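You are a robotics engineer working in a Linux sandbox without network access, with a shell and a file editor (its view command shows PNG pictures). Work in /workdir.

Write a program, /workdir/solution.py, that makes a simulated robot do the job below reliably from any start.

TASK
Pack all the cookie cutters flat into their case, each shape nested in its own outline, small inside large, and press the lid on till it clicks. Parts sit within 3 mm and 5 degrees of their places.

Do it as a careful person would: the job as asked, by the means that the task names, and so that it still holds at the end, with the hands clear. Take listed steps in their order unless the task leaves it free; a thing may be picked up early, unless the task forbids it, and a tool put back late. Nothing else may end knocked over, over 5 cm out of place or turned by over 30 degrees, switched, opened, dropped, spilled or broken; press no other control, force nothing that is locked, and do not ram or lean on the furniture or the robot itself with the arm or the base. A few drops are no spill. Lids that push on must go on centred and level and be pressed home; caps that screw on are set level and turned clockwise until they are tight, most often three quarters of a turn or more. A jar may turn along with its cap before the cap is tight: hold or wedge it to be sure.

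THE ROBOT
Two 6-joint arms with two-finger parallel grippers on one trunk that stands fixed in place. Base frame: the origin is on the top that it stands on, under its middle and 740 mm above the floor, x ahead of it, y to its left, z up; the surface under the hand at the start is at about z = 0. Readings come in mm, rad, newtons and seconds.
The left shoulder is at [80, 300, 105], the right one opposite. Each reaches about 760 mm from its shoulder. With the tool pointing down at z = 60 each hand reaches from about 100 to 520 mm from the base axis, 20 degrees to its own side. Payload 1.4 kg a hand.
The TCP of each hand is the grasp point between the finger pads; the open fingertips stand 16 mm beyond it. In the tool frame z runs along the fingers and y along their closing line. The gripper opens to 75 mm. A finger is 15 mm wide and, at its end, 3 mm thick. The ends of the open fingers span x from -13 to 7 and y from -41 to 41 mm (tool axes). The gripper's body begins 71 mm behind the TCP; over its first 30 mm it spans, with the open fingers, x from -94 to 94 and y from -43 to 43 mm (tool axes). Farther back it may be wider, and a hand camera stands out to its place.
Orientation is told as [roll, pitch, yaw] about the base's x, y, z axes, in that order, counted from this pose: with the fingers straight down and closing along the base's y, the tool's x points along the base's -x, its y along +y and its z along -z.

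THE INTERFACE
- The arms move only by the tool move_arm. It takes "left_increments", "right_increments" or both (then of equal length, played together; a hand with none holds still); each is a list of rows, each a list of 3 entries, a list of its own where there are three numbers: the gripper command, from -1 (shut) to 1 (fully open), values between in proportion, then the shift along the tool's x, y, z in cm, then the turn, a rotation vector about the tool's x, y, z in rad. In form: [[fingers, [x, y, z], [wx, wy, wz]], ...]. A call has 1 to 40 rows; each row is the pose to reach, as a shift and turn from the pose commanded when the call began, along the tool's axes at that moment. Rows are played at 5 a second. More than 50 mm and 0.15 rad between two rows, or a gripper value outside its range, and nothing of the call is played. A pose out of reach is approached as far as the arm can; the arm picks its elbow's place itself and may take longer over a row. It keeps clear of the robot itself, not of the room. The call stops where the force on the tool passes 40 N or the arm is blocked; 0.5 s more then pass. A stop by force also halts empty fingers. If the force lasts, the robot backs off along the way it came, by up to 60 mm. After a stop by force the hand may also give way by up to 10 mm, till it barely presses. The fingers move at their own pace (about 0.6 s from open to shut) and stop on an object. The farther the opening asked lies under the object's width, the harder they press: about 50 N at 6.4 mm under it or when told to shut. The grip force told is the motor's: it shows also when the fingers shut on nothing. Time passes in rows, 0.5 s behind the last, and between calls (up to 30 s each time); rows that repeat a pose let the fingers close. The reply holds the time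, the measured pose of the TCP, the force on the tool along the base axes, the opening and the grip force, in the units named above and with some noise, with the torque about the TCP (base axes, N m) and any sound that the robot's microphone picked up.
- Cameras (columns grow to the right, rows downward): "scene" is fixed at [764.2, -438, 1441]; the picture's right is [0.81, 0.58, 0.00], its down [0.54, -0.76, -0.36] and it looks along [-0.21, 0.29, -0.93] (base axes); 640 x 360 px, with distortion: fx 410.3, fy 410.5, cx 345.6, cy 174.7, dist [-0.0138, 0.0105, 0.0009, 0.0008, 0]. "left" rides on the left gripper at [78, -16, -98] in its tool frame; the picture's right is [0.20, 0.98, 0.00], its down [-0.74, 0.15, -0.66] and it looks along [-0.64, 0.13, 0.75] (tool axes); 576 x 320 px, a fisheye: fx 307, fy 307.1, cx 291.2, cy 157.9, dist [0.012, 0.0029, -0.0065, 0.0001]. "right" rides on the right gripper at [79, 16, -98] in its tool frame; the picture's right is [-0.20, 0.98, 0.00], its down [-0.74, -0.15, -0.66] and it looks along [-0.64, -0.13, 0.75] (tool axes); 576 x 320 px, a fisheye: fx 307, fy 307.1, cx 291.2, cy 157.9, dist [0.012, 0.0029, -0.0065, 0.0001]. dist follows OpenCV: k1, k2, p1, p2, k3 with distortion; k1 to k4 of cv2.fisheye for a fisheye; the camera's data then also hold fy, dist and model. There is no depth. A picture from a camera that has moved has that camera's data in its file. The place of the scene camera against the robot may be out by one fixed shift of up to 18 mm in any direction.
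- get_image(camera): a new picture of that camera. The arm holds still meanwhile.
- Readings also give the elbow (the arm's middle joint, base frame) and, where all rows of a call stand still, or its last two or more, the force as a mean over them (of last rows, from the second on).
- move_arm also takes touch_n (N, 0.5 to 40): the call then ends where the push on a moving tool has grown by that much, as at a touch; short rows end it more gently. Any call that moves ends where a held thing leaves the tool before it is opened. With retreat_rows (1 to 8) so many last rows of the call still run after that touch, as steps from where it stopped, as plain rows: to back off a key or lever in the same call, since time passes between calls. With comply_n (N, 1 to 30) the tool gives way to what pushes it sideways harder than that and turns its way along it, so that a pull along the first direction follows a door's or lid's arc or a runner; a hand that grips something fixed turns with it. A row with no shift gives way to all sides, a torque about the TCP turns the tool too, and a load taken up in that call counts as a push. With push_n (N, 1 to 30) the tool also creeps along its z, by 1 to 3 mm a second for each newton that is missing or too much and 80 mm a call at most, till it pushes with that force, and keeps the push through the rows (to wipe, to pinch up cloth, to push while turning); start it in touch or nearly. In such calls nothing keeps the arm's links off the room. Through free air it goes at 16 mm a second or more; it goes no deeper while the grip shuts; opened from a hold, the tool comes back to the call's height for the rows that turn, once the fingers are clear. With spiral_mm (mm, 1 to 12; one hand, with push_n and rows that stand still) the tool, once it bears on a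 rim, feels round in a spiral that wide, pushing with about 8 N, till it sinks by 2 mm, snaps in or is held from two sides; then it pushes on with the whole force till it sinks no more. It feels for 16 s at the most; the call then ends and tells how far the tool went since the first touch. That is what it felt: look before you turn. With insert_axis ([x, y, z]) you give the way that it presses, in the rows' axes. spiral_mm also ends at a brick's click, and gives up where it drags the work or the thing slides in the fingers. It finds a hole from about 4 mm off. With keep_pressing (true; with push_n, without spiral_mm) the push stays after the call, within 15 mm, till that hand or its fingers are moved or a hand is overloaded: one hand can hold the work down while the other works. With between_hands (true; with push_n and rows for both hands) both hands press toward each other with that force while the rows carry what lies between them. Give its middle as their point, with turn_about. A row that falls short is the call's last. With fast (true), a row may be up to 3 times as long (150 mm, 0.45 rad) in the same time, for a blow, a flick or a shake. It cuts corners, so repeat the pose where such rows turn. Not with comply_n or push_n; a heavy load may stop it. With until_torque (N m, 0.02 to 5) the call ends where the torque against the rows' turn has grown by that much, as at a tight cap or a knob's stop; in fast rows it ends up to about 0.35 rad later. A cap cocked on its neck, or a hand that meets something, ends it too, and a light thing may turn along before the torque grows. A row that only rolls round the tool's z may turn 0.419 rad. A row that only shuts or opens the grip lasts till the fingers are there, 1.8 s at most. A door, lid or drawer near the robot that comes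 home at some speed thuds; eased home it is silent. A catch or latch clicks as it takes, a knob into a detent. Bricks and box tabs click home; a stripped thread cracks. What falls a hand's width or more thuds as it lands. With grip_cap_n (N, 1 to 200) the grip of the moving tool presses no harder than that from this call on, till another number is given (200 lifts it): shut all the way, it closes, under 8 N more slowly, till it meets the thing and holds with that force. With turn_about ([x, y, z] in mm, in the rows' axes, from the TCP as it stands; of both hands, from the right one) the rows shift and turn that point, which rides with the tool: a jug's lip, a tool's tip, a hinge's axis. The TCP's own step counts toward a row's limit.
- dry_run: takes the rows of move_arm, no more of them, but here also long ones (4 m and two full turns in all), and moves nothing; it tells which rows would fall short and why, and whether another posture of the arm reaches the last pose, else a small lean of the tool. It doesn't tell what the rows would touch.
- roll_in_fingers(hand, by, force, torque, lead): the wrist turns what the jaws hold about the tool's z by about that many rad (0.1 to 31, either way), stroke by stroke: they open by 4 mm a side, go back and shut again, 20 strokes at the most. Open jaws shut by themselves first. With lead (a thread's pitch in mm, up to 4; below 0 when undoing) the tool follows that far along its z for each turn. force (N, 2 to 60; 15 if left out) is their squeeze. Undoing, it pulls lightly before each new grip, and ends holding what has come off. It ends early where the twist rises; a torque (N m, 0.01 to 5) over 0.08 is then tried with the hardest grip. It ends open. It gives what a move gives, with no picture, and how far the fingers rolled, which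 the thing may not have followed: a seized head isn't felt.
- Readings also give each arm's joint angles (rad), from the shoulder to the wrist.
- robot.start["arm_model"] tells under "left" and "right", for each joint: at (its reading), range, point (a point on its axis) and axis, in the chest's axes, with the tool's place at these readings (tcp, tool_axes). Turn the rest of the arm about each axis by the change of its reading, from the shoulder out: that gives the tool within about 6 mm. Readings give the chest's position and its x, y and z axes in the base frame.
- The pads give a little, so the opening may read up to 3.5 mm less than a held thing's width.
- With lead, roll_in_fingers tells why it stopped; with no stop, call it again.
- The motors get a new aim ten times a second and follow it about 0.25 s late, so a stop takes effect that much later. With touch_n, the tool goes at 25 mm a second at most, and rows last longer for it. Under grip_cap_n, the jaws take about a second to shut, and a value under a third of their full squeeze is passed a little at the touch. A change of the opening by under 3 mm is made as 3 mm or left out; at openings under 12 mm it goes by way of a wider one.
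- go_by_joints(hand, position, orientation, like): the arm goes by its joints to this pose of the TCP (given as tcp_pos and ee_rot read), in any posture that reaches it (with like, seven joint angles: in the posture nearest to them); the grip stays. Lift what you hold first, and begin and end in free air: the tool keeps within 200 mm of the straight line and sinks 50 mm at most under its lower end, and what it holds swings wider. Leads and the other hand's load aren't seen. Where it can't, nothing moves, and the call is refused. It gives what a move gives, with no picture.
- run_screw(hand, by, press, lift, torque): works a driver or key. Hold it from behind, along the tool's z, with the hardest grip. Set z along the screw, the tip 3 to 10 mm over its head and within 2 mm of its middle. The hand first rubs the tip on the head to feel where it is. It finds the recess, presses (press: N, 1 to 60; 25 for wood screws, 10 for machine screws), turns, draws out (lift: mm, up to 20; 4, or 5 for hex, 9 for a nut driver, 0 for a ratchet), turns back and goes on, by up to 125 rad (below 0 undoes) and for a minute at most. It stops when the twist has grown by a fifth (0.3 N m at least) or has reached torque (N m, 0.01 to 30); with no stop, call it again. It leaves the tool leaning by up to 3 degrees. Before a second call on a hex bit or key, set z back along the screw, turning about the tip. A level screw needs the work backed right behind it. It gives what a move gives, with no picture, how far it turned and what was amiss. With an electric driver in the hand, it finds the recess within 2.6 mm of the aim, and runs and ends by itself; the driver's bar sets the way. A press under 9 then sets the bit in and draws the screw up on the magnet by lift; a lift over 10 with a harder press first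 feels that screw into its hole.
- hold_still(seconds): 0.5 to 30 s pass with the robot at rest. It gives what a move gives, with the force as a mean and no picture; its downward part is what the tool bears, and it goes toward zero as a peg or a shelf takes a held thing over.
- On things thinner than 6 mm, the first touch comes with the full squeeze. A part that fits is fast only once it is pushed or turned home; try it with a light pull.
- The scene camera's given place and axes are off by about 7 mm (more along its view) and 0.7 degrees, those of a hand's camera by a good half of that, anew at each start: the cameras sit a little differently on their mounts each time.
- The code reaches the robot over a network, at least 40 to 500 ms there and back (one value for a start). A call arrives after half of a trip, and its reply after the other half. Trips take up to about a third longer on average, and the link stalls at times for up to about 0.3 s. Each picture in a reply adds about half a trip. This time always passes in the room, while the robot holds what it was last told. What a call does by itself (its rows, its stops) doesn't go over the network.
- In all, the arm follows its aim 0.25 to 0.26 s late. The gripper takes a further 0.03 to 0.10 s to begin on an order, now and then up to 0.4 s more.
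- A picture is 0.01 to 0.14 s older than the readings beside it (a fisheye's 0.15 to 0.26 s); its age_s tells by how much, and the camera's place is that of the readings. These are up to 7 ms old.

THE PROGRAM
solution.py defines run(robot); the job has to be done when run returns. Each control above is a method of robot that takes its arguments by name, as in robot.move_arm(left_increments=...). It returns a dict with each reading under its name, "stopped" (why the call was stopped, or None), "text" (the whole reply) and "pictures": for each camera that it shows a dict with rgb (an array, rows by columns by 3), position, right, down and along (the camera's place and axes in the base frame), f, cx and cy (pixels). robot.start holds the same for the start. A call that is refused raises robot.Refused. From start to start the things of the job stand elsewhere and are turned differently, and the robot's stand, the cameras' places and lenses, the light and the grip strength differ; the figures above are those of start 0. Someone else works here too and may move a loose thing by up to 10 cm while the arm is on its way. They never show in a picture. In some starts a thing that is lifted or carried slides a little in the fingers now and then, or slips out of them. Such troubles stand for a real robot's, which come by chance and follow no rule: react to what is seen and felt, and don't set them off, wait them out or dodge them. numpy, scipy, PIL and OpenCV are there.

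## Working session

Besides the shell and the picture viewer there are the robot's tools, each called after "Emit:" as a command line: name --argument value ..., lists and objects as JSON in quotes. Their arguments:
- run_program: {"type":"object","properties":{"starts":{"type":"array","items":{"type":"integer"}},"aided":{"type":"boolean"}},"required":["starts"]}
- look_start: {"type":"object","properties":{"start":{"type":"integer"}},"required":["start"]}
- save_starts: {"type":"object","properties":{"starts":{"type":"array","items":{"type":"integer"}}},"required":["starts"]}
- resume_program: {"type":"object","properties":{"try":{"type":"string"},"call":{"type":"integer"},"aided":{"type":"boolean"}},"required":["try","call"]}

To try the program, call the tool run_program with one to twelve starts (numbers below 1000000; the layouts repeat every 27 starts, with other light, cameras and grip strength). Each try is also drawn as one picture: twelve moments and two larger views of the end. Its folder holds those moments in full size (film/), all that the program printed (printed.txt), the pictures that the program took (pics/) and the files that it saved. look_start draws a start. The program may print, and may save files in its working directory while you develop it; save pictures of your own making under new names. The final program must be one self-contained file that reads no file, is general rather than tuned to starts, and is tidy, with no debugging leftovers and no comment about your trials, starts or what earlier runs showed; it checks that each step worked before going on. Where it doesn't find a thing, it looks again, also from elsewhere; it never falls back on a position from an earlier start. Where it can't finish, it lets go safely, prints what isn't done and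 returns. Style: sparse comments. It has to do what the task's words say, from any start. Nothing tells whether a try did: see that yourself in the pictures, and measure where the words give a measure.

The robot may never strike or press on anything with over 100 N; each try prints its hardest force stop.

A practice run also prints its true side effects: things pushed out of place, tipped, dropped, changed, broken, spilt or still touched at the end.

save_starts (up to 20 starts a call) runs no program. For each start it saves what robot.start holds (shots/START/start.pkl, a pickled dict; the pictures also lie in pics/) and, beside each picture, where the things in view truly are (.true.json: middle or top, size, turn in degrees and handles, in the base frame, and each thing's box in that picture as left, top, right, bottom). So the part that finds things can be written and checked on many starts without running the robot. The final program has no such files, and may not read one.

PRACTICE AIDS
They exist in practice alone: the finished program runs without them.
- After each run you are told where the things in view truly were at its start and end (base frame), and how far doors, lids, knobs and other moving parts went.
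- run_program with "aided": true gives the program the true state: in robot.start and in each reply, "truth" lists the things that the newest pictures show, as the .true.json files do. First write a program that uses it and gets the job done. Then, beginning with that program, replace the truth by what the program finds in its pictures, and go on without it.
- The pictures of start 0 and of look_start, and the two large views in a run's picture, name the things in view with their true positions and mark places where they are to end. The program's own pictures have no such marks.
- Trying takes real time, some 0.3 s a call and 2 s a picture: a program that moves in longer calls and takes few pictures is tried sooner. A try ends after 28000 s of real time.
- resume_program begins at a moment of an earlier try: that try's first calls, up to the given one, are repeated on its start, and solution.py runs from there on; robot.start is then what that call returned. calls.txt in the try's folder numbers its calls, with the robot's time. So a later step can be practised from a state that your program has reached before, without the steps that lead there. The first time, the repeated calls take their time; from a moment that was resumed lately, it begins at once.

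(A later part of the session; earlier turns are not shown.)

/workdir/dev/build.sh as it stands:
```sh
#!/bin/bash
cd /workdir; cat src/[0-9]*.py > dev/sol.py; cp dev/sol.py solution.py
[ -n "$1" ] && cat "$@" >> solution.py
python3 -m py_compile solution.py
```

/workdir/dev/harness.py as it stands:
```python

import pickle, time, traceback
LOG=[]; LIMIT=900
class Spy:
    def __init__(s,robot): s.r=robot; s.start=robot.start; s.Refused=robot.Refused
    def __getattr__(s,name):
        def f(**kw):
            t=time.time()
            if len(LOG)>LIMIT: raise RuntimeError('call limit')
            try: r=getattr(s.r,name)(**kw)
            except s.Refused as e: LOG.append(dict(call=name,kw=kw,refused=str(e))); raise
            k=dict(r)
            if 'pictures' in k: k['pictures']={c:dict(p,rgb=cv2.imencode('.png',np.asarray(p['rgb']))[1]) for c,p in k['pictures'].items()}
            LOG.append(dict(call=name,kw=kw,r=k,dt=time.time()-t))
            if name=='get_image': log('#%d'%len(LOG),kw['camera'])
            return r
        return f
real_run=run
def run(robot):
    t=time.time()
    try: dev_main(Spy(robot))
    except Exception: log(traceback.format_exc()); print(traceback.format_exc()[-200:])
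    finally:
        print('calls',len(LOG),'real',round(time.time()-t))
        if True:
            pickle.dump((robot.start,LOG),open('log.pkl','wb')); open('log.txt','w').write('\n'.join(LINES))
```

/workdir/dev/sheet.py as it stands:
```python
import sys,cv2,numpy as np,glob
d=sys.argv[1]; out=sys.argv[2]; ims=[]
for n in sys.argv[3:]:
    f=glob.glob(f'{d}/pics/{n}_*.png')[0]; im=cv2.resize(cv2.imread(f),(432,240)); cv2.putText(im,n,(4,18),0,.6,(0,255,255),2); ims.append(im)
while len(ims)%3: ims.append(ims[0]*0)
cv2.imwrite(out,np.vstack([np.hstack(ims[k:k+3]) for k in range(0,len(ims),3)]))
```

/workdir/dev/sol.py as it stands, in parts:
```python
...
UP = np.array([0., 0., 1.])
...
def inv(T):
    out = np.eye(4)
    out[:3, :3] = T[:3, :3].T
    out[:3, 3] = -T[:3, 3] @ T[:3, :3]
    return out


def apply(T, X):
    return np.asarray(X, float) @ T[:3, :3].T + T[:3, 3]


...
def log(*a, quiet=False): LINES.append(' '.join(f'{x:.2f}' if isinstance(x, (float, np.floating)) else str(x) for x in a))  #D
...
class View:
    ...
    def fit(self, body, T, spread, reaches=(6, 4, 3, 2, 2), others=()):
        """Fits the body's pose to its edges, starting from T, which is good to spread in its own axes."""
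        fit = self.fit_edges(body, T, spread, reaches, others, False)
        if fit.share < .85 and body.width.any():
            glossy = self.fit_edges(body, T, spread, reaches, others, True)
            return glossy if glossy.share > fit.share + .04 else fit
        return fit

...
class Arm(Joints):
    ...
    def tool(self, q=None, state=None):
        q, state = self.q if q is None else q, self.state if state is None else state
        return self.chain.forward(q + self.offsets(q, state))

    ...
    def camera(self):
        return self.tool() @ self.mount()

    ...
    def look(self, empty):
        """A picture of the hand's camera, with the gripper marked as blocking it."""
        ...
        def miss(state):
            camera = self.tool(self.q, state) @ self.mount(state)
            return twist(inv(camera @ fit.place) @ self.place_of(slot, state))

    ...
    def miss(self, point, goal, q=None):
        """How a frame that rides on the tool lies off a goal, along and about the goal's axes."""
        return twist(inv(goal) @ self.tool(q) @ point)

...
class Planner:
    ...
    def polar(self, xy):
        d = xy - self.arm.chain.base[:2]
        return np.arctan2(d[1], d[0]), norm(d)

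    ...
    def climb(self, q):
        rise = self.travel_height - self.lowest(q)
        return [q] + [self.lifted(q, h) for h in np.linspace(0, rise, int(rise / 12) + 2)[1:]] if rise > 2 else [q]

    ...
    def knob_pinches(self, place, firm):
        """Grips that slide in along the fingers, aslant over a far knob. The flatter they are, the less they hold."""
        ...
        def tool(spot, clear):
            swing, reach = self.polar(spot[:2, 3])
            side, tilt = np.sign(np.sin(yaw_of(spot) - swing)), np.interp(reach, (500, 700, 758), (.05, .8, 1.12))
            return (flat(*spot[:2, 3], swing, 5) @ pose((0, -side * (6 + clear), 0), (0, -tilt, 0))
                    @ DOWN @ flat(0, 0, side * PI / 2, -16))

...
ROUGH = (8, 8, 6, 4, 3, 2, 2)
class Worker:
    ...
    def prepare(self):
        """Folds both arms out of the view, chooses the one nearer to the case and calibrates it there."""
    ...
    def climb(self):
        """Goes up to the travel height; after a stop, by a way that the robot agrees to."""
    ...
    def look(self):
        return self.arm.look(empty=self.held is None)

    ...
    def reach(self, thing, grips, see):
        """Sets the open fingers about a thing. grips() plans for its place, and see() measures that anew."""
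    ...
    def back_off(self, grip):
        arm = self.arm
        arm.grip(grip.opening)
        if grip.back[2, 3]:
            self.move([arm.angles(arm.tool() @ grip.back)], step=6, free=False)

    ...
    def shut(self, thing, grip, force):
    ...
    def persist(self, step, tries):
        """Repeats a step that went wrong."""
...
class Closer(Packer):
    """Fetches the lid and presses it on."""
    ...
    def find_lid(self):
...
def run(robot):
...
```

```bash
cd /workdir && cp dev/final_082.py solution.py; for f in runs/086*/log.txt; do echo "== $f"; grep -E 'LIDAT|STROKE|push from|push to|dragged|TROUBLE' $f | cut -c1-150; done
```

```text
== runs/086_start30/log.txt
LIDAT right [ 810.7 -120.6] 771.87 -15.17 [([807.0, -121.0, 21.0], 89.0)]
STROKE -1.00 65 10 -29.69 26.71 tilt 1.05
push from [-0.9  0.8 -0.9] [739.    2.1   4.8] lid [ 810.7 -120.6] -0.03 771.87
push to [-2.3 -0.2  0. ] [ 694.6 -143.2    5. ] lid [ 796.5 -208.6] 0.44 742.19
LIDAT right [ 835.7 -202.3] 781.85 14.70 [([826.0, -194.0, 21.0], 112.0)]
STROKE 1.00 76 9 -26.74 -26.35 tilt 1.04
push from [-3.5 16.7 -3. ] [ 807.9 -349.1   21.7] lid [ 835.7 -202.3] 0.38 781.85
push to [-1.1  4.4  0.6] [ 716.8 -228.4    7.5] lid [ 796.5 -133.4] -0.08 755.11
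LIDAT right [ 832. -201.] 778.35 13.65 [([825.0, -193.0, 21.0], 112.0)]
STROKE 1.00 76 9 -25.32 -26.35 tilt 1.03
push from [-1.2 14.2 -2.9] [ 802.3 -344.8   19.4] lid [ 832. -201.] 0.37 778.35
push to [-8.8  5.   2.1] [ 713.8 -233.2    6.8] lid [ 793.9 -131.5] -0.09 753.03
LIDAT right [ 826.3 -199.7] 772.86 12.84 [([823.0, -191.0, 21.0], 110.0)]
STROKE 1.00 65 9 -25.77 -23.74 tilt 1.03
push from [-1.1  2.3  1.7] [ 802.7 -339.     6.5] lid [ 826.3 -199.7] 0.35 772.86
push to [-8.   6.1  0.9] [ 722.1 -234.5    8.5] lid [ 787.6 -130.3] -0.06 747.09
LIDAT right [ 823.9 -134.7] 781.63 -13.59 [([820.0, -126.0, 21.0], 89.0)]
STROKE -1.00 76 9 -25.26 26.35 tilt 1.03
push from [ 2.3 -9.4 -2.6] [746.1 -13.4  14.7] lid [ 823.9 -134.7] -0.02 781.63
push to [-10.4  -4.7   1.9] [ 700.9 -142.7    6.7] lid [ 811.3 -213. ] 0.44 756.37
LIDAT right [ 842.4 -185.5] 790.76 7.25 [([834.0, -178.0, 21.0], 106.0)]
STROKE 1.00 65 8 -18.24 -20.77 tilt 1.06
push from [-1.1  3.1  0.3] [ 808.7 -322.4    8. ] lid [ 842.4 -185.5] 0.27 790.76
push to [-12.6   5.8   1.5] [ 742.8 -229.8    8.3] lid [ 811.9 -122.9] -0.09 772.52
== runs/086_start462/log.txt
LIDAT right [ 811.6 -124.3] 771.57 -14.89 [([807.0, -121.0, 21.0], 89.0)]
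STROKE -1.00 65 10 -29.27 26.71 tilt 1.04
push from [-0.3 -1.2  0.3] [742.2  -1.3   5.9] lid [ 811.6 -124.3] -0.03 771.57
push to [-8.4 -2.4  1.6] [ 695.7 -140.1    5.3] lid [ 797.4 -212.4] 0.44 742.31
LIDAT right [ 827.9 -197.7] 774.38 13.02 [([827.0, -195.0, 21.0], 113.0)]
STROKE 1.00 65 9 -26.02 -23.74 tilt 1.04
push from [-0.8 17.3 -4.2] [ 807.3 -337.1   22.6] lid [ 827.9 -197.7] 0.36 774.38
push to [-1.   2.   1.4] [ 720.9 -226.     5.3] lid [ 788.7 -128.6] -0.05 748.36
LIDAT right [ 827.5 -194.4] 774.45 11.34 [([823.0, -188.0, 21.0], 110.0)]
STROKE 1.00 65 9 -23.77 -23.74 tilt 1.03
push from [ 0.1 13.7 -3.5] [ 803.6 -332.1   19.2] lid [ 827.5 -194.4] 0.33 774.45
push to [-7.9  3.6  1.1] [ 720.6 -227.2    6.6] lid [ 790.1 -124.4] -0.08 750.68
LIDAT right [ 822.8 -127.5] 781.82 -14.35 [([819.0, -117.0, 21.0], 89.0)]
STROKE -1.00 76 9 -26.27 26.35 tilt 1.04
push from [ 1.7 -3.2  0.1] [743.8  -5.9   7.9] lid [ 822.8 -127.5] -0.03 781.82
push to [-2.3 -1.7 -0.3] [ 699.2 -144.     6.3] lid [ 809.9 -205.7] 0.43 755.55
LIDAT right [ 837.8 -181. ] 786.59 7.45 [([836.0, -173.0, 21.0], 107.0)]
STROKE 1.00 65 8 -18.47 -20.77 tilt 1.04
push from [-3.3 13.1 -3.8] [ 807.  -320.5   18.7] lid [ 837.8 -181. ] 0.28 786.59
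push to [-5.2  5.3  0.4] [ 737.9 -218.6    8.6] lid [ 806.7 -118.7] -0.08 768.13
LIDAT right [ 835.9 -115.5] 797.26 -16.03 [([834.0, -110.0, 21.0], 88.0)]
STROKE -1.00 86 9 -27.15 28.72 tilt 1.09
push from [ 0.5 -4.1 -0.8] [747.6   8.7   9.2] lid [ 835.9 -115.5] -0.05 797.26
push to [-2.7 -2.7  0. ] [ 702.7 -138.2    6.9] lid [ 823.  -193.6] 0.46 770.10
== runs/086_start469/log.txt
LIDAT right [ 815.5 -277.1] 755.84 -21.11 [([791.0, -276.0, 21.0], 71.0)]
STROKE -1.00 76 10 -36.36 29.64 tilt 1.02
push from [-1.1  0.3 -0.9] [ 773.3 -134.6    5.2] lid [ 815.5 -277.1] 1.23 755.84
push to [-3.7  1.3  0.5] [ 683.2 -269.     3.8] lid [ 777.2 -357.4] 1.75 719.48
LIDAT right [ 804.5 -324.5] 744.89 -6.01 [([790.0, -319.0, 21.0], 83.0)]
STROKE -1.00 15 10 -24.77 13.35 tilt 1.06
push from [-2.7  2.3 -3.1] [ 797.  -199.1    4.4] lid [ 804.5 -324.5] 1.43 744.89
push to [-10.8  -5.7  -0.7] [ 750.7 -298.8    9.7] lid [ 771.9 -408.2] 1.67 720.12
LIDAT right [ 803.5 -403.5] 750.71 11.81 [([787.0, -399.0, 21.0], 94.0)]
STROKE 1.00 35 10 -29.96 -18.69 tilt 1.05
push from [ 2.1 17.6 -4.5] [ 774.9 -526.3   23.2] lid [ 803.5 -403.5] 1.64 750.71
push to [-4.7  9.  -0.3] [ 726.9 -410.8   11.4] lid [ 780.6 -316.9] 1.31 720.75
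LIDAT right [ 807.9 -395.6] 753.97 9.40 [([784.0, -392.0, 21.0], 93.0)]
STROKE 1.00 35 10 -26.35 -18.69 tilt 1.04
push from [ 0.6 19.3 -3.5] [ 778.  -519.4   24.4] lid [ 807.9 -395.6] 1.61 753.97
push to [-4.7 10.  -0.7] [ 731.4 -400.6   12.7] lid [ 787.6 -308.3] 1.28 727.62
LIDAT right [ 806. -387.] 751.10 6.89 [([781.0, -384.0, 21.0], 91.0)]
STROKE 1.00 35 10 -22.49 -18.69 tilt 1.03
push from [ 3.   0.1 -1.4] [ 766.3 -505.4    5.8] lid [ 806. -387.] 1.57 751.10
push to [-6.5  2.2  2.1] [ 724.9 -390.2    5.1] lid [ 788.6 -299.1] 1.25 728.61
LIDAT right [ 820.3 -312.5] 760.45 -16.48 [([797.0, -305.0, 21.0], 73.0)]
STROKE -1.00 65 10 -31.57 26.71 tilt 1.03
push from [ 0.8 -4.9  2. ] [ 790.8 -176.     8.6] lid [ 820.3 -312.5] 1.27 760.45
push to [-4.4 -1.1  0.4] [ 703.2 -300.7    5.3] lid [ 782.9 -393.5] 1.73 728.88
== runs/086_start54/log.txt
LIDAT right [ 822.4 -107.1] 786.66 15.73 [([805.0, -118.0, 21.0], 120.0)]
STROKE 1.00 76 9 -28.12 -26.35 tilt 1.08
push from [-0.   8.1 -1.5] [ 811.1 -253.3   13.1] lid [ 822.4 -107.1] 0.52 786.66
push to [-0.7 -0.1  1.4] [ 705.3 -149.5    3.9] lid [773.9 -44.3] 0.06 758.53
LIDAT right [ 816.3 -104.8] 781.27 14.27 [([802.0, -114.0, 21.0], 118.0)]
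STROKE 1.00 76 9 -26.17 -26.35 tilt 1.04
push from [-1.6  8.9 -4.6] [ 800.9 -252.5   15.4] lid [ 816.3 -104.8] 0.50 781.27
push to [-2.6  1.   0.9] [ 698.9 -146.6    4.9] lid [769.1 -41.1] 0.04 755.10
LIDAT right [802.9 -53.9] 782.76 -9.23 [([787.0, -58.0, 21.0], 99.0)]
STROKE -1.00 65 8 -20.55 20.77 tilt 1.04
push from [ 3.3 -4.5  0.8] [717.3  52.7   8.8] lid [802.9 -53.9] 0.16 782.76
push to [-5.3 -2.3  1. ] [694.8 -63.3   5.9] lid [ 801.3 -123.5] 0.52 762.21
LIDAT right [ 831.1 -111.3] 794.01 15.63 [([817.0, -118.0, 21.0], 119.0)]
STROKE 1.00 76 9 -28.03 -26.35 tilt 1.11
push from [-1.4 25.2 -5. ] [ 823.  -258.4   30.8] lid [ 831.1 -111.3] 0.51 794.01
push to [-7.7  0.5  1.1] [ 714.5 -159.7    4.6] lid [783.2 -48.1] 0.05 765.98
LIDAT right [836.2 -99.4] 801.95 12.64 [([817.0, -118.0, 21.0], 119.0)]
STROKE 1.00 76 9 -24.09 -26.35 tilt 1.12
push from [-0.3  6.7 -2.5] [ 817.4 -245.2   12.6] lid [836.2 -99.4] 0.47 801.95
push to [-3.6  0.4  0.7] [ 717.3 -139.     4.8] lid [790.9 -34.3] 0.01 777.87
LIDAT right [828.6 -96.2] 795.36 11.37 [([814.0, -104.0, 21.0], 116.0)]
STROKE 1.00 76 8 -21.93 -23.06 tilt 1.07
push from [ 0.7 -0.2  0.6] [ 807.3 -240.6    4.6] lid [828.6 -96.2] 0.46 795.36
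push to [-4.3  1.1  0.9] [ 719.5 -147.9    5.1] lid [788.1 -39.7] 0.06 773.43
```

```bash
cd /workdir && cmp solution.py dev/final_082.py; cat runs/082_start462/printed.txt; grep -l 'missed the lid' runs/07[367]*/printed.txt runs/082*/printed.txt; ls runs/082_start462/pics | grep scene.png | sort -n | tr '\n' ' '
```

```text
Trying again: the large round cutter could not be lined up.
Trying again: the medium round cutter does not show in its pocket.
Trying again: the medium round cutter does not show in its pocket.
Trying again: a medium cutter was not found.
Trying again: the fingers missed the medium round cutter.
Trying again: the fingers missed the medium round cutter.
Trying again: the fingers missed the medium round cutter.
Trying again: the medium round cutter is not where it was.
Trying again: a medium cutter was not found.
Trying again: a medium cutter was not found.
Trying again: the fingers missed the medium round cutter.
Trying again: the fingers missed the medium round cutter.
Trying again: a medium cutter was not found.
Trying again: a medium cutter was not found.
Trying again: a medium cutter was not found.
Trying again: a medium cutter was not found.
Trying again: a medium cutter was not found.
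Trying again: a medium cutter was not found.
Trying again: the medium round cutter is not where it was.
The cutters are packed and the lid has clicked shut.
runs/073_start408/printed.txt
runs/082_start469/printed.txt
000_scene.png 006_scene.png 030_scene.png 031_scene.png 036_scene.png 071_scene.png 103_scene.png 139_scene.png 175_scene.png 217_scene.png 258_scene.png 301_scene.png 345_scene.png 389_scene.png 430_scene.png 479_scene.png 570_scene.png 614_scene.png 652_scene.png 733_scene.png 745_scene.png 776_scene.png 789_scene.png 802_scene.png 807_scene.png 812_scene.png 817_scene.png 822_scene.png 827_scene.png 832_scene.png 837_scene.png 842_scene.png 847_scene.png 852_scene.png 857_scene.png 862_scene.png 867_scene.png 872_scene.png 877_scene.png 882_scene.png 887_scene.png 892_scene.png 898_scene.png 903_scene.png 908_scene.png 913_scene.png 918_scene.png 924_scene.png 929_scene.png 934_scene.png 939_scene.png 945_scene.png 947_scene.png 960_scene.png 965_scene.png 970_scene.png 975_scene.png 980_scene.png 990_scene.png 1006_scene.png 1021_scene.png 1034_scene.png 1039_scene.png 1044_scene.png 1057_scene.png 1062_scene.png 1067_scene.png 1072_scene.png 1077_scene.png 1082_scene.png 1088_scene.png 1093_scene.png 1098_scene.png 1104_scene.png 1109_scene.png 1114_scene.png 1119_scene.png 1124_scene.png 1129_scene.png 1134_scene.png 1139_scene.png 1145_scene.png 1151_scene.png 1156_scene.png 1162_scene.png 1167_scene.png 1173_scene.png 1179_scene.png 1184_scene.png 1190_scene.png 1195_scene.png 1201_scene.png 1207_scene.png 1208_scene.png 1221_scene.png 1226_scene.png 1231_scene.png 1236_scene.png 1241_scene.png 1246_scene.png 1251_scene.png 1256_scene.png 1261_scene.png 1267_scene.png 1273_scene.png 1278_scene.png 1283_scene.png 1288_scene.png 1293_scene.png 1298_scene.png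 1303_scene.png 1308_scene.png 1313_scene.png 1318_scene.png 1323_scene.png 1329_scene.png 1334_scene.png 1339_scene.png 1344_scene.png 1349_scene.png 1354_scene.png 1360_scene.png 1366_scene.png 1367_scene.png 1380_scene.png 1385_scene.png 1390_scene.png 1396_scene.png 1402_scene.png 1407_scene.png 1412_scene.png 1417_scene.png 1422_scene.png 1427_scene.png 1433_scene.png 1438_scene.png 1443_scene.png 1448_scene.png 1456_scene.png 1473_scene.png 1487_scene.png 1492_scene.png 1497_scene.png 1502_scene.png 1507_scene.png 1512_scene.png 1517_scene.png 1522_scene.png 1528_scene.png 1533_scene.png 1538_scene.png 1543_scene.png 1548_scene.png 1553_scene.png 1559_scene.png 1565_scene.png 1570_scene.png 1575_scene.png 1581_scene.png 1586_scene.png 1592_scene.png 1599_scene.png 1604_scene.png 1610_scene.png 1616_scene.png 1622_scene.png 1627_scene.png 1633_scene.png 1639_scene.png 1640_scene.png 1653_scene.png 1658_scene.png 1663_scene.png 1668_scene.png 1673_scene.png 1678_scene.png 1683_scene.png 1688_scene.png 1693_scene.png 1699_scene.png 1705_scene.png 1710_scene.png 1715_scene.png 1720_scene.png 1725_scene.png 1730_scene.png 1735_scene.png 1740_scene.png 1745_scene.png 1750_scene.png 1755_scene.png 1760_scene.png 1765_scene.png 1770_scene.png 1775_scene.png 1780_scene.png 1785_scene.png 1791_scene.png 1797_scene.png 1798_scene.png 1811_scene.png 1816_scene.png 1821_scene.png 1827_scene.png 1833_scene.png 1838_scene.png 1843_scene.png 1848_scene.png 1853_scene.png 1858_scene.png 1864_scene.png 1869_scene.png 1874_scene.png 1879_scene.png 1884_scene.png 1889_scene.png 1894_scene.png 1899_scene.png 1904_scene.png 1909_scene.png 1914_scene.png 1919_scene.png 1924_scene.png 1929_scene.png 1934_scene.png 1939_scene.png 1944_scene.png 1949_scene.png 1954_scene.png 1956_scene.png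 1970_scene.png 1975_scene.png 1980_scene.png 1985_scene.png 1990_scene.png 1995_scene.png 2000_scene.png 2005_scene.png 2010_scene.png 2015_scene.png 2020_scene.png 2025_scene.png 2030_scene.png 2035_scene.png 2040_scene.png 2045_scene.png 2050_scene.png 2055_scene.png 2060_scene.png 2065_scene.png 2070_scene.png 2075_scene.png 2080_scene.png 2086_scene.png 2092_scene.png 2097_scene.png 2102_scene.png 2107_scene.png 2113_scene.png 2115_scene.png 2128_scene.png 2133_scene.png 2138_scene.png 2143_scene.png 2148_scene.png 2153_scene.png 2158_scene.png 2163_scene.png 2168_scene.png 2174_scene.png 2180_scene.png 2186_scene.png 2191_scene.png 2196_scene.png 2201_scene.png 2207_scene.png 2212_scene.png 2217_scene.png 2223_scene.png 2228_scene.png 2234_scene.png 2240_scene.png 2245_scene.png 2250_scene.png 2255_scene.png 2260_scene.png 2265_scene.png 2271_scene.png 2277_scene.png 2278_scene.png 2291_scene.png 2296_scene.png 2301_scene.png 2306_scene.png 2311_scene.png 2316_scene.png 2321_scene.png 2326_scene.png 2331_scene.png 2337_scene.png 2343_scene.png 2348_scene.png 2353_scene.png 2358_scene.png 2363_scene.png 2368_scene.png 2373_scene.png 2378_scene.png 2383_scene.png 2388_scene.png 2393_scene.png 2399_scene.png 2404_scene.png 2409_scene.png 2414_scene.png 2419_scene.png 2424_scene.png 2430_scene.png 2436_scene.png 2437_scene.png 2450_scene.png 2455_scene.png 2460_scene.png 2466_scene.png 2472_scene.png 2477_scene.png 2497_scene.png 2503_scene.png 2526_scene.png 2532_scene.png 2580_scene.png 2622_scene.png 
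```

```bash
cd /workdir && sed -n '1,107p' src/60_table.py
```

```text
# ---------------------------------------------------------------- the scene picture

CELL = 3.
GRID = np.stack(np.meshgrid(np.arange(-420, 1020, CELL), np.arange(-900, 900, CELL), indexing='ij'), -1)


def disc(size):
    return cv2.getStructuringElement(cv2.MORPH_ELLIPSE, (int(size / CELL) | 1,) * 2)


def morph(mask, operation, size):
    return cv2.morphologyEx(mask.astype(np.uint8), operation, disc(size)) > 0


def ring_mean(image, inner, outer):
    span = np.arange(-(outer // CELL), outer // CELL + 1) * CELL
    radius = np.hypot(span, span[:, None])
    kernel = ((radius >= inner) & (radius <= outer)).astype(np.float32)
    return cv2.filter2D(image.astype(np.float32), -1, kernel / kernel.sum())


def blobs(mask):
    count, labels = cv2.connectedComponents(mask.astype(np.uint8))
    return [labels == k for k in range(1, count)]


def convex(mask):
    hull = cv2.convexHull(cv2.findNonZero(np.uint8(mask)))
    return cv2.fillConvexPoly(np.zeros(mask.shape, np.uint8), hull, 1) > 0


def in_square(xy, place, half):
    return np.abs((xy - place[:2, 3]) @ place[:2, :2]).max(-1) < half


def cell(xy):
    index = np.clip((xy - GRID[0, 0]) / CELL + .5, 0, np.array(GRID.shape[:2]) - 1)
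    return tuple(np.moveaxis(index.astype(int), -1, 0))


class TopView:
    """The scene picture seen from straight above, sorted by colour against the table's own."""

    def __init__(self, view, camera, balls):
        X = apply(inv(camera), np.dstack([GRID, GRID[..., 0] * 0 + HEIGHT / 2]))
        uv = view.pixel(X)
        shown = view.inside(uv) & (X[..., 2] > 0)
        logs = np.log(cv2.remap(view.rgb, uv.astype(np.float32), None, cv2.INTER_LINEAR) + 10)
        tones = np.dstack([logs[..., 0] - logs[..., 1], logs[..., 1], logs[..., 2] - logs[..., 1]])
        front = shown & (np.abs(GRID - [330, 0]) < [270, 420]).all(-1)
        front &= tones @ [2, 0, 1] < np.percentile(tones[front] @ [2, 0, 1], 55)
        tones -= np.median(tones[front], axis=0)
        plain = shown & (np.abs(tones[..., 0]) < .11) & (np.abs(tones[..., 2]) < .15)
        main = morph(morph(plain & (tones[..., 0] < .085), cv2.MORPH_OPEN, 30), cv2.MORPH_CLOSE, 110)
        self.top = convex(max(blobs(main), key=np.sum))
        weight = (plain & self.top).astype(np.float32)[..., None] + 1e-4
        tones -= cv2.blur(tones * weight, (51, 51)) / cv2.blur(weight, (51, 51))[..., None]
        red, light, blue = np.moveaxis(tones * shown[..., None], -1, 0)
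        self.bare = shown & self.top & (np.abs(red) < .08) & (np.abs(blue) < .1) & (np.abs(light + .1) < .3)
        self.light, self.shown = light, shown
        self.inks = {'red': ramp(red, .15, .35) * ramp(blue, -.12, 0) * ramp(red - blue, .05, .15),
                     'yellow': ramp(-blue, .08, .25) * ramp(red, .03, .12),
                     'blue': ramp(blue, .12, .3) * ramp(-red, -.15, -.05)}
        self.hidden = np.zeros(main.shape, np.uint8)
        eye = camera[:3, 3]
        for x, y, z, radius in balls:
            scale = eye[2] / (eye[2] - z)
            at = (eye[:2] + ([x, y] - eye[:2]) * scale - GRID[0, 0]) / CELL
            cv2.circle(self.hidden, (int(at[1]), int(at[0])), int((radius * scale + 10) / CELL), 1, -1)
        self.hidden = (self.hidden > 0) | ~shown
        self.lid = self.find_square(ramp(red, .3, .5), LID_HALF)
        self.case = self.find_square(ramp(light + 2 * red, .12, .3) * ramp(-red, -.55, -.4), CASE_HALF)

    def find_square(self, ink, half):
        """The pose of the square of that size that the ink fills best, and how well it does."""
        ink = np.where(self.hidden, .3, ink * self.top).astype(np.float32)
        span = np.arange(-54, 55) * CELL
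        local, best = np.stack(np.meshgrid(span, span, indexing='ij'), -1), (None, 0.)
        for yaw in np.arange(0, PI / 2, PI / 48):
            size = np.abs(local @ flat(0, 0, yaw)[:2, :2]).max(-1) - half
            inside, outside = size < 0, (size >= 0) & (size < 18)
            score = cv2.filter2D(ink, -1, np.float32(inside / inside.sum() - .6 * outside / outside.sum()))
            if score.max() > best[1]:
                best = flat(*GRID.reshape(-1, 2)[score.argmax()], yaw), score.max()
        return best

    def cutters(self, covered):
        """Level and place of each uncovered ring. A white one shows as a pale rim about a shaded inside."""
        for (place, share), half in ((self.lid, LID_HALF), (self.case, CASE_HALF)):
            if share > .5:
                covered = covered | in_square(GRID, place, half + 12)
        around, rim, found = ring_mean(self.bare, 40, 52), ring_mean(self.light, 14, 21), []
        free = morph(self.top, cv2.MORPH_ERODE, 50) & ~covered & ~self.hidden & (around > .3)
        for level, colour in enumerate(COLOURS):
            if colour == 'white':
                score = cv2.GaussianBlur(rim - ring_mean(self.light, 0, 8), (0, 0), 1)
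                ok = (score > .45) & (rim > -.15) & (around > .6)
            else:
                ink = self.inks[colour] * ~covered
                score = ring_mean(ink, 0, 36 - 4 * level) - ring_mean(ink, 42 - 4 * level, 54 - 4 * level)
                score = cv2.GaussianBlur(score, (0, 0), 2)
                ok = score > .13
            ok &= free & (score == cv2.dilate(score, disc(80)))
            found += [(level, xy) for xy in GRID[ok] if all(norm(xy - other) > 40 for _, other in found)]
        return found
```

```bash
cd /workdir && ls runs/082_start462/pics | grep right.png | sort -n | awk -F_ '($1>=725 && $1<=800) || ($1>=975 && $1<=1035) || ($1>=2466 && $1<=2530){printf "%s ",$1}'; echo; python3 - <<'E'
import glob,subprocess
N=sorted(int(f.split('/')[-1].split('_')[0]) for f in glob.glob('runs/082_start462/pics/*_right.png'))
pick=[n for n in N if 744<=n<=792][:9]+[n for n in N if 979<=n<=1020][:6]+[n for n in N if 2470<=n<=2525][:9]
subprocess.run(['python3','dev/sheet.py','runs/082_start462','pics/s462.png']+[str(n) for n in pick]); print(pick)
E
```

```text
725 731 737 741 743 749 753 760 764 768 772 780 784 788 793 797 979 994 998 1010 1025 1029 1033 2471 2476 2482 2484 2489 2493 2502 2508 2512 2514 2518 2522 2530 
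[749, 753, 760, 764, 768, 772, 780, 784, 788, 979, 994, 998, 1010, 2471, 2476, 2482, 2484, 2489, 2493, 2502, 2508, 2512]
```

View /workdir/pics/s462.png

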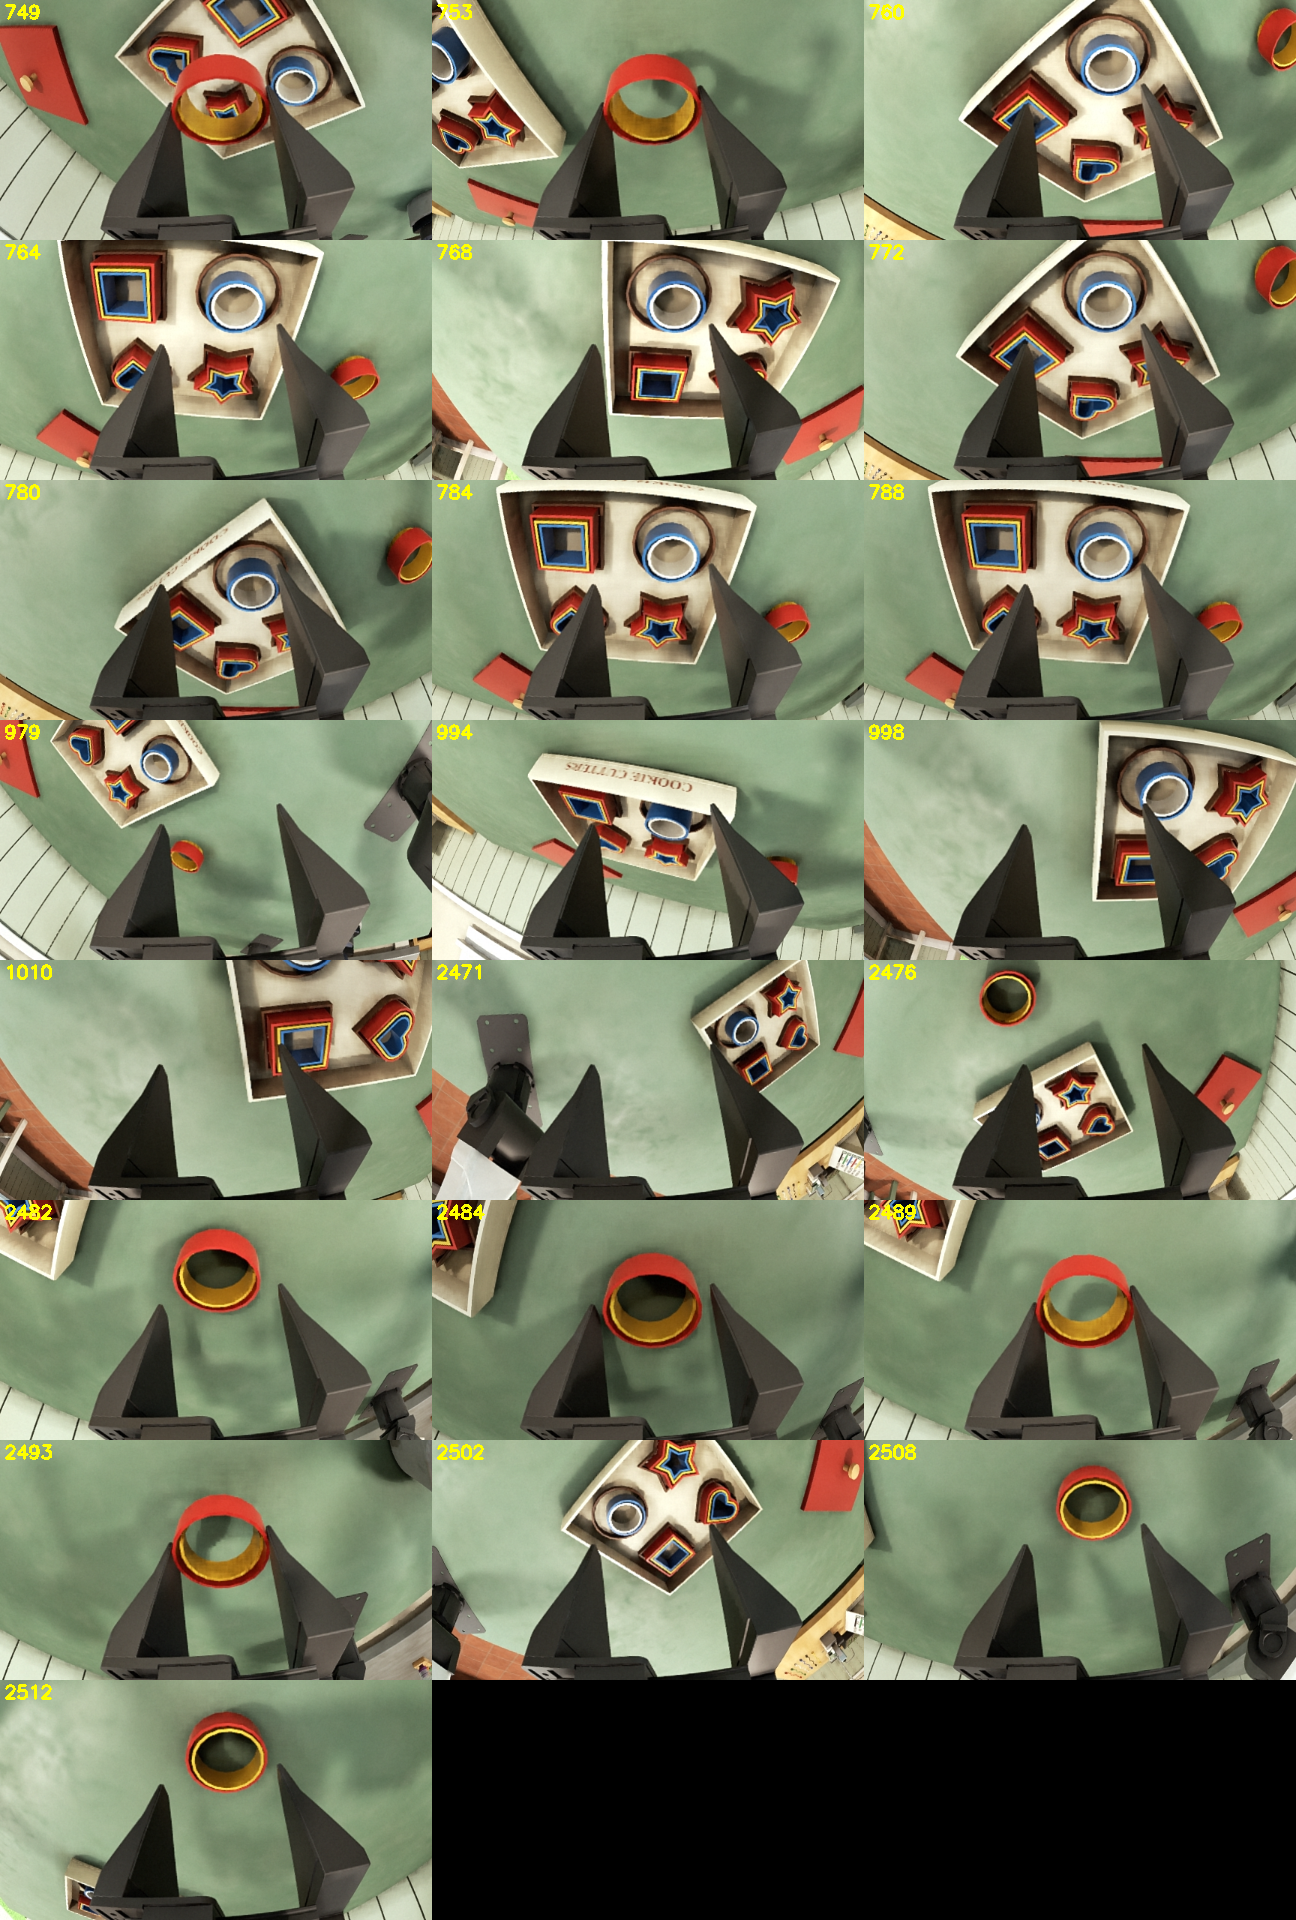

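```bash
cd /workdir && cat > dev/m22.py <<'E'
LIMIT=260
def dev_main(robot):
    P=Closer(robot)
    P.prepare(); P.table.loose=[]; P.table.list_cutters=lambda spots:None
    def truth(): return [(x['centre'][:2],x['yaw']) for x in P.arm.reply.get('truth',[]) if 'lid' in x['name']]
    def step():
        lid=P.find_lid(); R=P.plan.polar(lid.place[:2,3])[1]; arm=P.arm
        log('LIDAT',lid.place[:2,3],R,truth()); print(round(R),end=' ')
        P.plan.shunned=P.plan.shunned[-1:]
        grip=P.reach(lid,lambda:P.plan.knob_pinches(lid.place,True)[:8],P.see_lid)
        if grip is None: return False
        before=lid.place; m0=arm.miss(grip.open,before)[:3]
        view=P.look(); back=inv(arm.camera()); fit=view.fit(lid.body,back@before,(15,15,4,.03,.03,.1),ROUGH,[])
        now=arm.camera()@fit.place; R3=arm.tool()[:3,:3].T
        log('PRE',grip.width,'q2',arm.q[2],'share',fit.share,fit.count,'read',R3@((arm.tool()@grip.open)[:3,3]-before[:3,3]),'seen',R3@(apply(arm.tool()@grip.open,38*UP)-apply(now,38*UP)))
        P.plan.shunned.append(P.goal)
        P.shut(lid,grip,20.)
        P.back_off(grip); P.climb()
        return True
    for k in range(12):
        if not P.persist(step,3): break
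E
dev/build.sh dev/harness.py dev/m22.py
```

```text
(no output)
```

Emit:
run_program --starts '[469,26,39]' --aided true

```text
start 469: the program ran to its end; ended at 532 s after 261 calls; force stops 0; side effects: cc lid is still touched; picture: runs/087_start469/film.png
truly, at the start (base frame, mm): large star cutter middle [237.0, 108.0, 11.0], turned -69.0 degrees; medium star cutter middle [253.0, -218.0, 11.0], turned -123.0 degrees; small star cutter middle [430.0, 23.0, 11.0], turned -77.0 degrees; large heart cutter middle [543.0, -349.0, 11.0], turned -152.0 degrees; medium heart cutter middle [513.0, -69.0, 11.0], turned 150.0 degrees; small heart cutter middle [566.0, 0.0, 11.0], turned 61.0 degrees; large round cutter middle [734.0, -546.0, 11.0], turned 82.0 degrees; medium round cutter middle [299.0, -389.0, 11.0], turned 68.0 degrees; small round cutter middle [435.0, -495.0, 11.0], turned 180.0 degrees; tiny round cutter middle [302.0, -92.0, 11.0], turned 95.0 degrees; large square cutter middle [363.0, -335.0, 11.0], turned 63.0 degrees; medium square cutter middle [143.0, -267.0, 11.0], turned 49.0 degrees; small square cutter middle [373.0, -12.0, 11.0], turned -151.0 degrees; cutter case lid middle [791.0, -276.0, 21.0], turned 71.0 degrees; cookie cutter case middle [438.0, -198.0, 18.0], turned -45.0 degrees
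truly, at the end (base frame, mm): large star cutter middle [237.0, 108.0, 11.0], turned -69.0 degrees; medium star cutter middle [253.0, -218.0, 11.0], turned -123.0 degrees; small star cutter middle [430.0, 23.0, 11.0], turned -77.0 degrees; medium heart cutter middle [513.0, -69.0, 11.0], turned 150.0 degrees; small heart cutter middle [566.0, 0.0, 11.0], turned 61.0 degrees; large round cutter middle [734.0, -546.0, 11.0], turned 82.0 degrees; small round cutter middle [435.0, -495.0, 11.0], turned 180.0 degrees; tiny round cutter middle [302.0, -92.0, 11.0], turned 95.0 degrees; large square cutter middle [363.0, -335.0, 11.0], turned 63.0 degrees; medium square cutter middle [143.0, -267.0, 11.0], turned 49.0 degrees; small square cutter middle [373.0, -12.0, 11.0], turned -151.0 degrees; cutter case lid middle [790.0, -280.0, 21.0], turned 70.0 degrees; cookie cutter case middle [438.0, -198.0, 18.0], turned -45.0 degrees
756 754 753 753 752 752 752 752 752 752 ^^^^^^^^^^^^^^^^^^^^^^^^
  File "solution.py", line 2649, in f
    if len(LOG)>LIMIT: raise RuntimeError('call limit')
                       ^^^^^^^^^^^^^^^^^^^^^^^^^^^^^^^^
RuntimeError: call limit

calls 261 real 435

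start 26: the program ran to its end; ended at 520 s after 261 calls; force stops 0; side effects: none; picture: runs/087_start26/film.png
truly, at the start (base frame, mm): large star cutter middle [348.0, 142.0, 11.0], turned 92.0 degrees; medium star cutter middle [158.0, 75.0, 11.0], turned 21.0 degrees; small star cutter middle [270.0, 58.0, 11.0], turned -72.0 degrees; large heart cutter middle [250.0, -274.0, 11.0], turned -102.0 degrees; medium heart cutter middle [426.0, 33.0, 11.0], turned -79.0 degrees; small heart cutter middle [444.0, -326.0, 11.0], turned -53.0 degrees; large round cutter middle [556.0, -519.0, 11.0], turned 99.0 degrees; medium round cutter middle [192.0, -182.0, 11.0], turned 169.0 degrees; small round cutter middle [546.0, -220.0, 11.0], turned -104.0 degrees; tiny round cutter middle [304.0, 250.0, 11.0], turned -39.0 degrees; large square cutter middle [472.0, -454.0, 11.0], turned -85.0 degrees; medium square cutter middle [181.0, -72.0, 11.0], turned -140.0 degrees; small square cutter middle [143.0, 189.0, 11.0], turned 92.0 degrees; cutter case lid middle [809.0, -181.0, 21.0], turned 135.0 degrees; cookie cutter case middle [368.0, -127.0, 18.0], turned -45.0 degrees
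truly, at the end (base frame, mm): large star cutter middle [348.0, 142.0, 11.0], turned 92.0 degrees; medium star cutter middle [158.0, 75.0, 11.0], turned 21.0 degrees; small star cutter middle [270.0, 58.0, 11.0], turned -72.0 degrees; medium heart cutter middle [426.0, 33.0, 11.0], turned -79.0 degrees; small heart cutter middle [444.0, -326.0, 11.0], turned -53.0 degrees; large round cutter middle [556.0, -519.0, 11.0], turned 99.0 degrees; medium round cutter middle [192.0, -182.0, 11.0], turned 169.0 degrees; small round cutter middle [546.0, -220.0, 11.0], turned -104.0 degrees; tiny round cutter middle [304.0, 250.0, 11.0], turned -39.0 degrees; large square cutter middle [472.0, -454.0, 11.0], turned -85.0 degrees; medium square cutter middle [181.0, -72.0, 11.0], turned -140.0 degrees; small square cutter middle [143.0, 189.0, 11.0], turned 92.0 degrees; cutter case lid middle [771.0, -124.0, 21.0], turned 132.0 degrees; cookie cutter case middle [368.0, -127.0, 18.0], turned -45.0 degrees
755 754 751 744 730 728 726 725 723 722 ^^^^^^^^^^^^^^^^^^^^^^^^
  File "solution.py", line 2649, in f
    if len(LOG)>LIMIT: raise RuntimeError('call limit')
                       ^^^^^^^^^^^^^^^^^^^^^^^^^^^^^^^^
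RuntimeError: call limit

calls 261 real 431

start 39: the program ran to its end; ended at 589 s after 261 calls; force stops 0; side effects: none; picture: runs/087_start39/film.png
truly, at the start (base frame, mm): large star cutter middle [79.0, 87.0, 11.0], turned 55.0 degrees; medium star cutter middle [258.0, -111.0, 11.0], turned 136.0 degrees; small star cutter middle [325.0, -291.0, 11.0], turned 30.0 degrees; large heart cutter middle [557.0, -379.0, 11.0], turned -95.0 degrees; medium heart cutter middle [358.0, 10.0, 11.0], turned 119.0 degrees; small heart cutter middle [255.0, -262.0, 11.0], turned 175.0 degrees; large round cutter middle [660.0, -302.0, 11.0], turned 62.0 degrees; medium round cutter middle [388.0, 137.0, 11.0], turned 54.0 degrees; small round cutter middle [276.0, -344.0, 11.0], turned -43.0 degrees; tiny round cutter middle [252.0, 64.0, 11.0], turned -25.0 degrees; large square cutter middle [554.0, -38.0, 11.0], turned 83.0 degrees; medium square cutter middle [148.0, -106.0, 11.0], turned 109.0 degrees; small square cutter middle [481.0, 102.0, 11.0], turned -112.0 degrees; cutter case lid middle [798.0, -156.0, 21.0], turned 43.0 degrees; cookie cutter case middle [438.0, -198.0, 18.0], turned -45.0 degrees
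truly, at the end (base frame, mm): large star cutter middle [79.0, 87.0, 11.0], turned 55.0 degrees; medium star cutter middle [258.0, -111.0, 11.0], turned 136.0 degrees; large heart cutter middle [557.0, -379.0, 11.0], turned -95.0 degrees; medium heart cutter middle [358.0, 10.0, 11.0], turned 119.0 degrees; large round cutter middle [660.0, -302.0, 11.0], turned 62.0 degrees; medium round cutter middle [388.0, 137.0, 11.0], turned 54.0 degrees; tiny round cutter middle [252.0, 64.0, 11.0], turned -25.0 degrees; large square cutter middle [554.0, -38.0, 11.0], turned 83.0 degrees; medium square cutter middle [148.0, -106.0, 11.0], turned 109.0 degrees; small square cutter middle [481.0, 102.0, 11.0], turned -112.0 degrees; cutter case lid middle [795.0, -157.0, 21.0], turned 43.0 degrees; cookie cutter case middle [438.0, -198.0, 18.0], turned -45.0 degrees
747 744 743 739 737 739 739 737 738 738 736 ^^^^^^^^^^^^^^^^^^^^^^^^
  File "solution.py", line 2649, in f
    if len(LOG)>LIMIT: raise RuntimeError('call limit')
                       ^^^^^^^^^^^^^^^^^^^^^^^^^^^^^^^^
RuntimeError: call limit

calls 261 real 474
```

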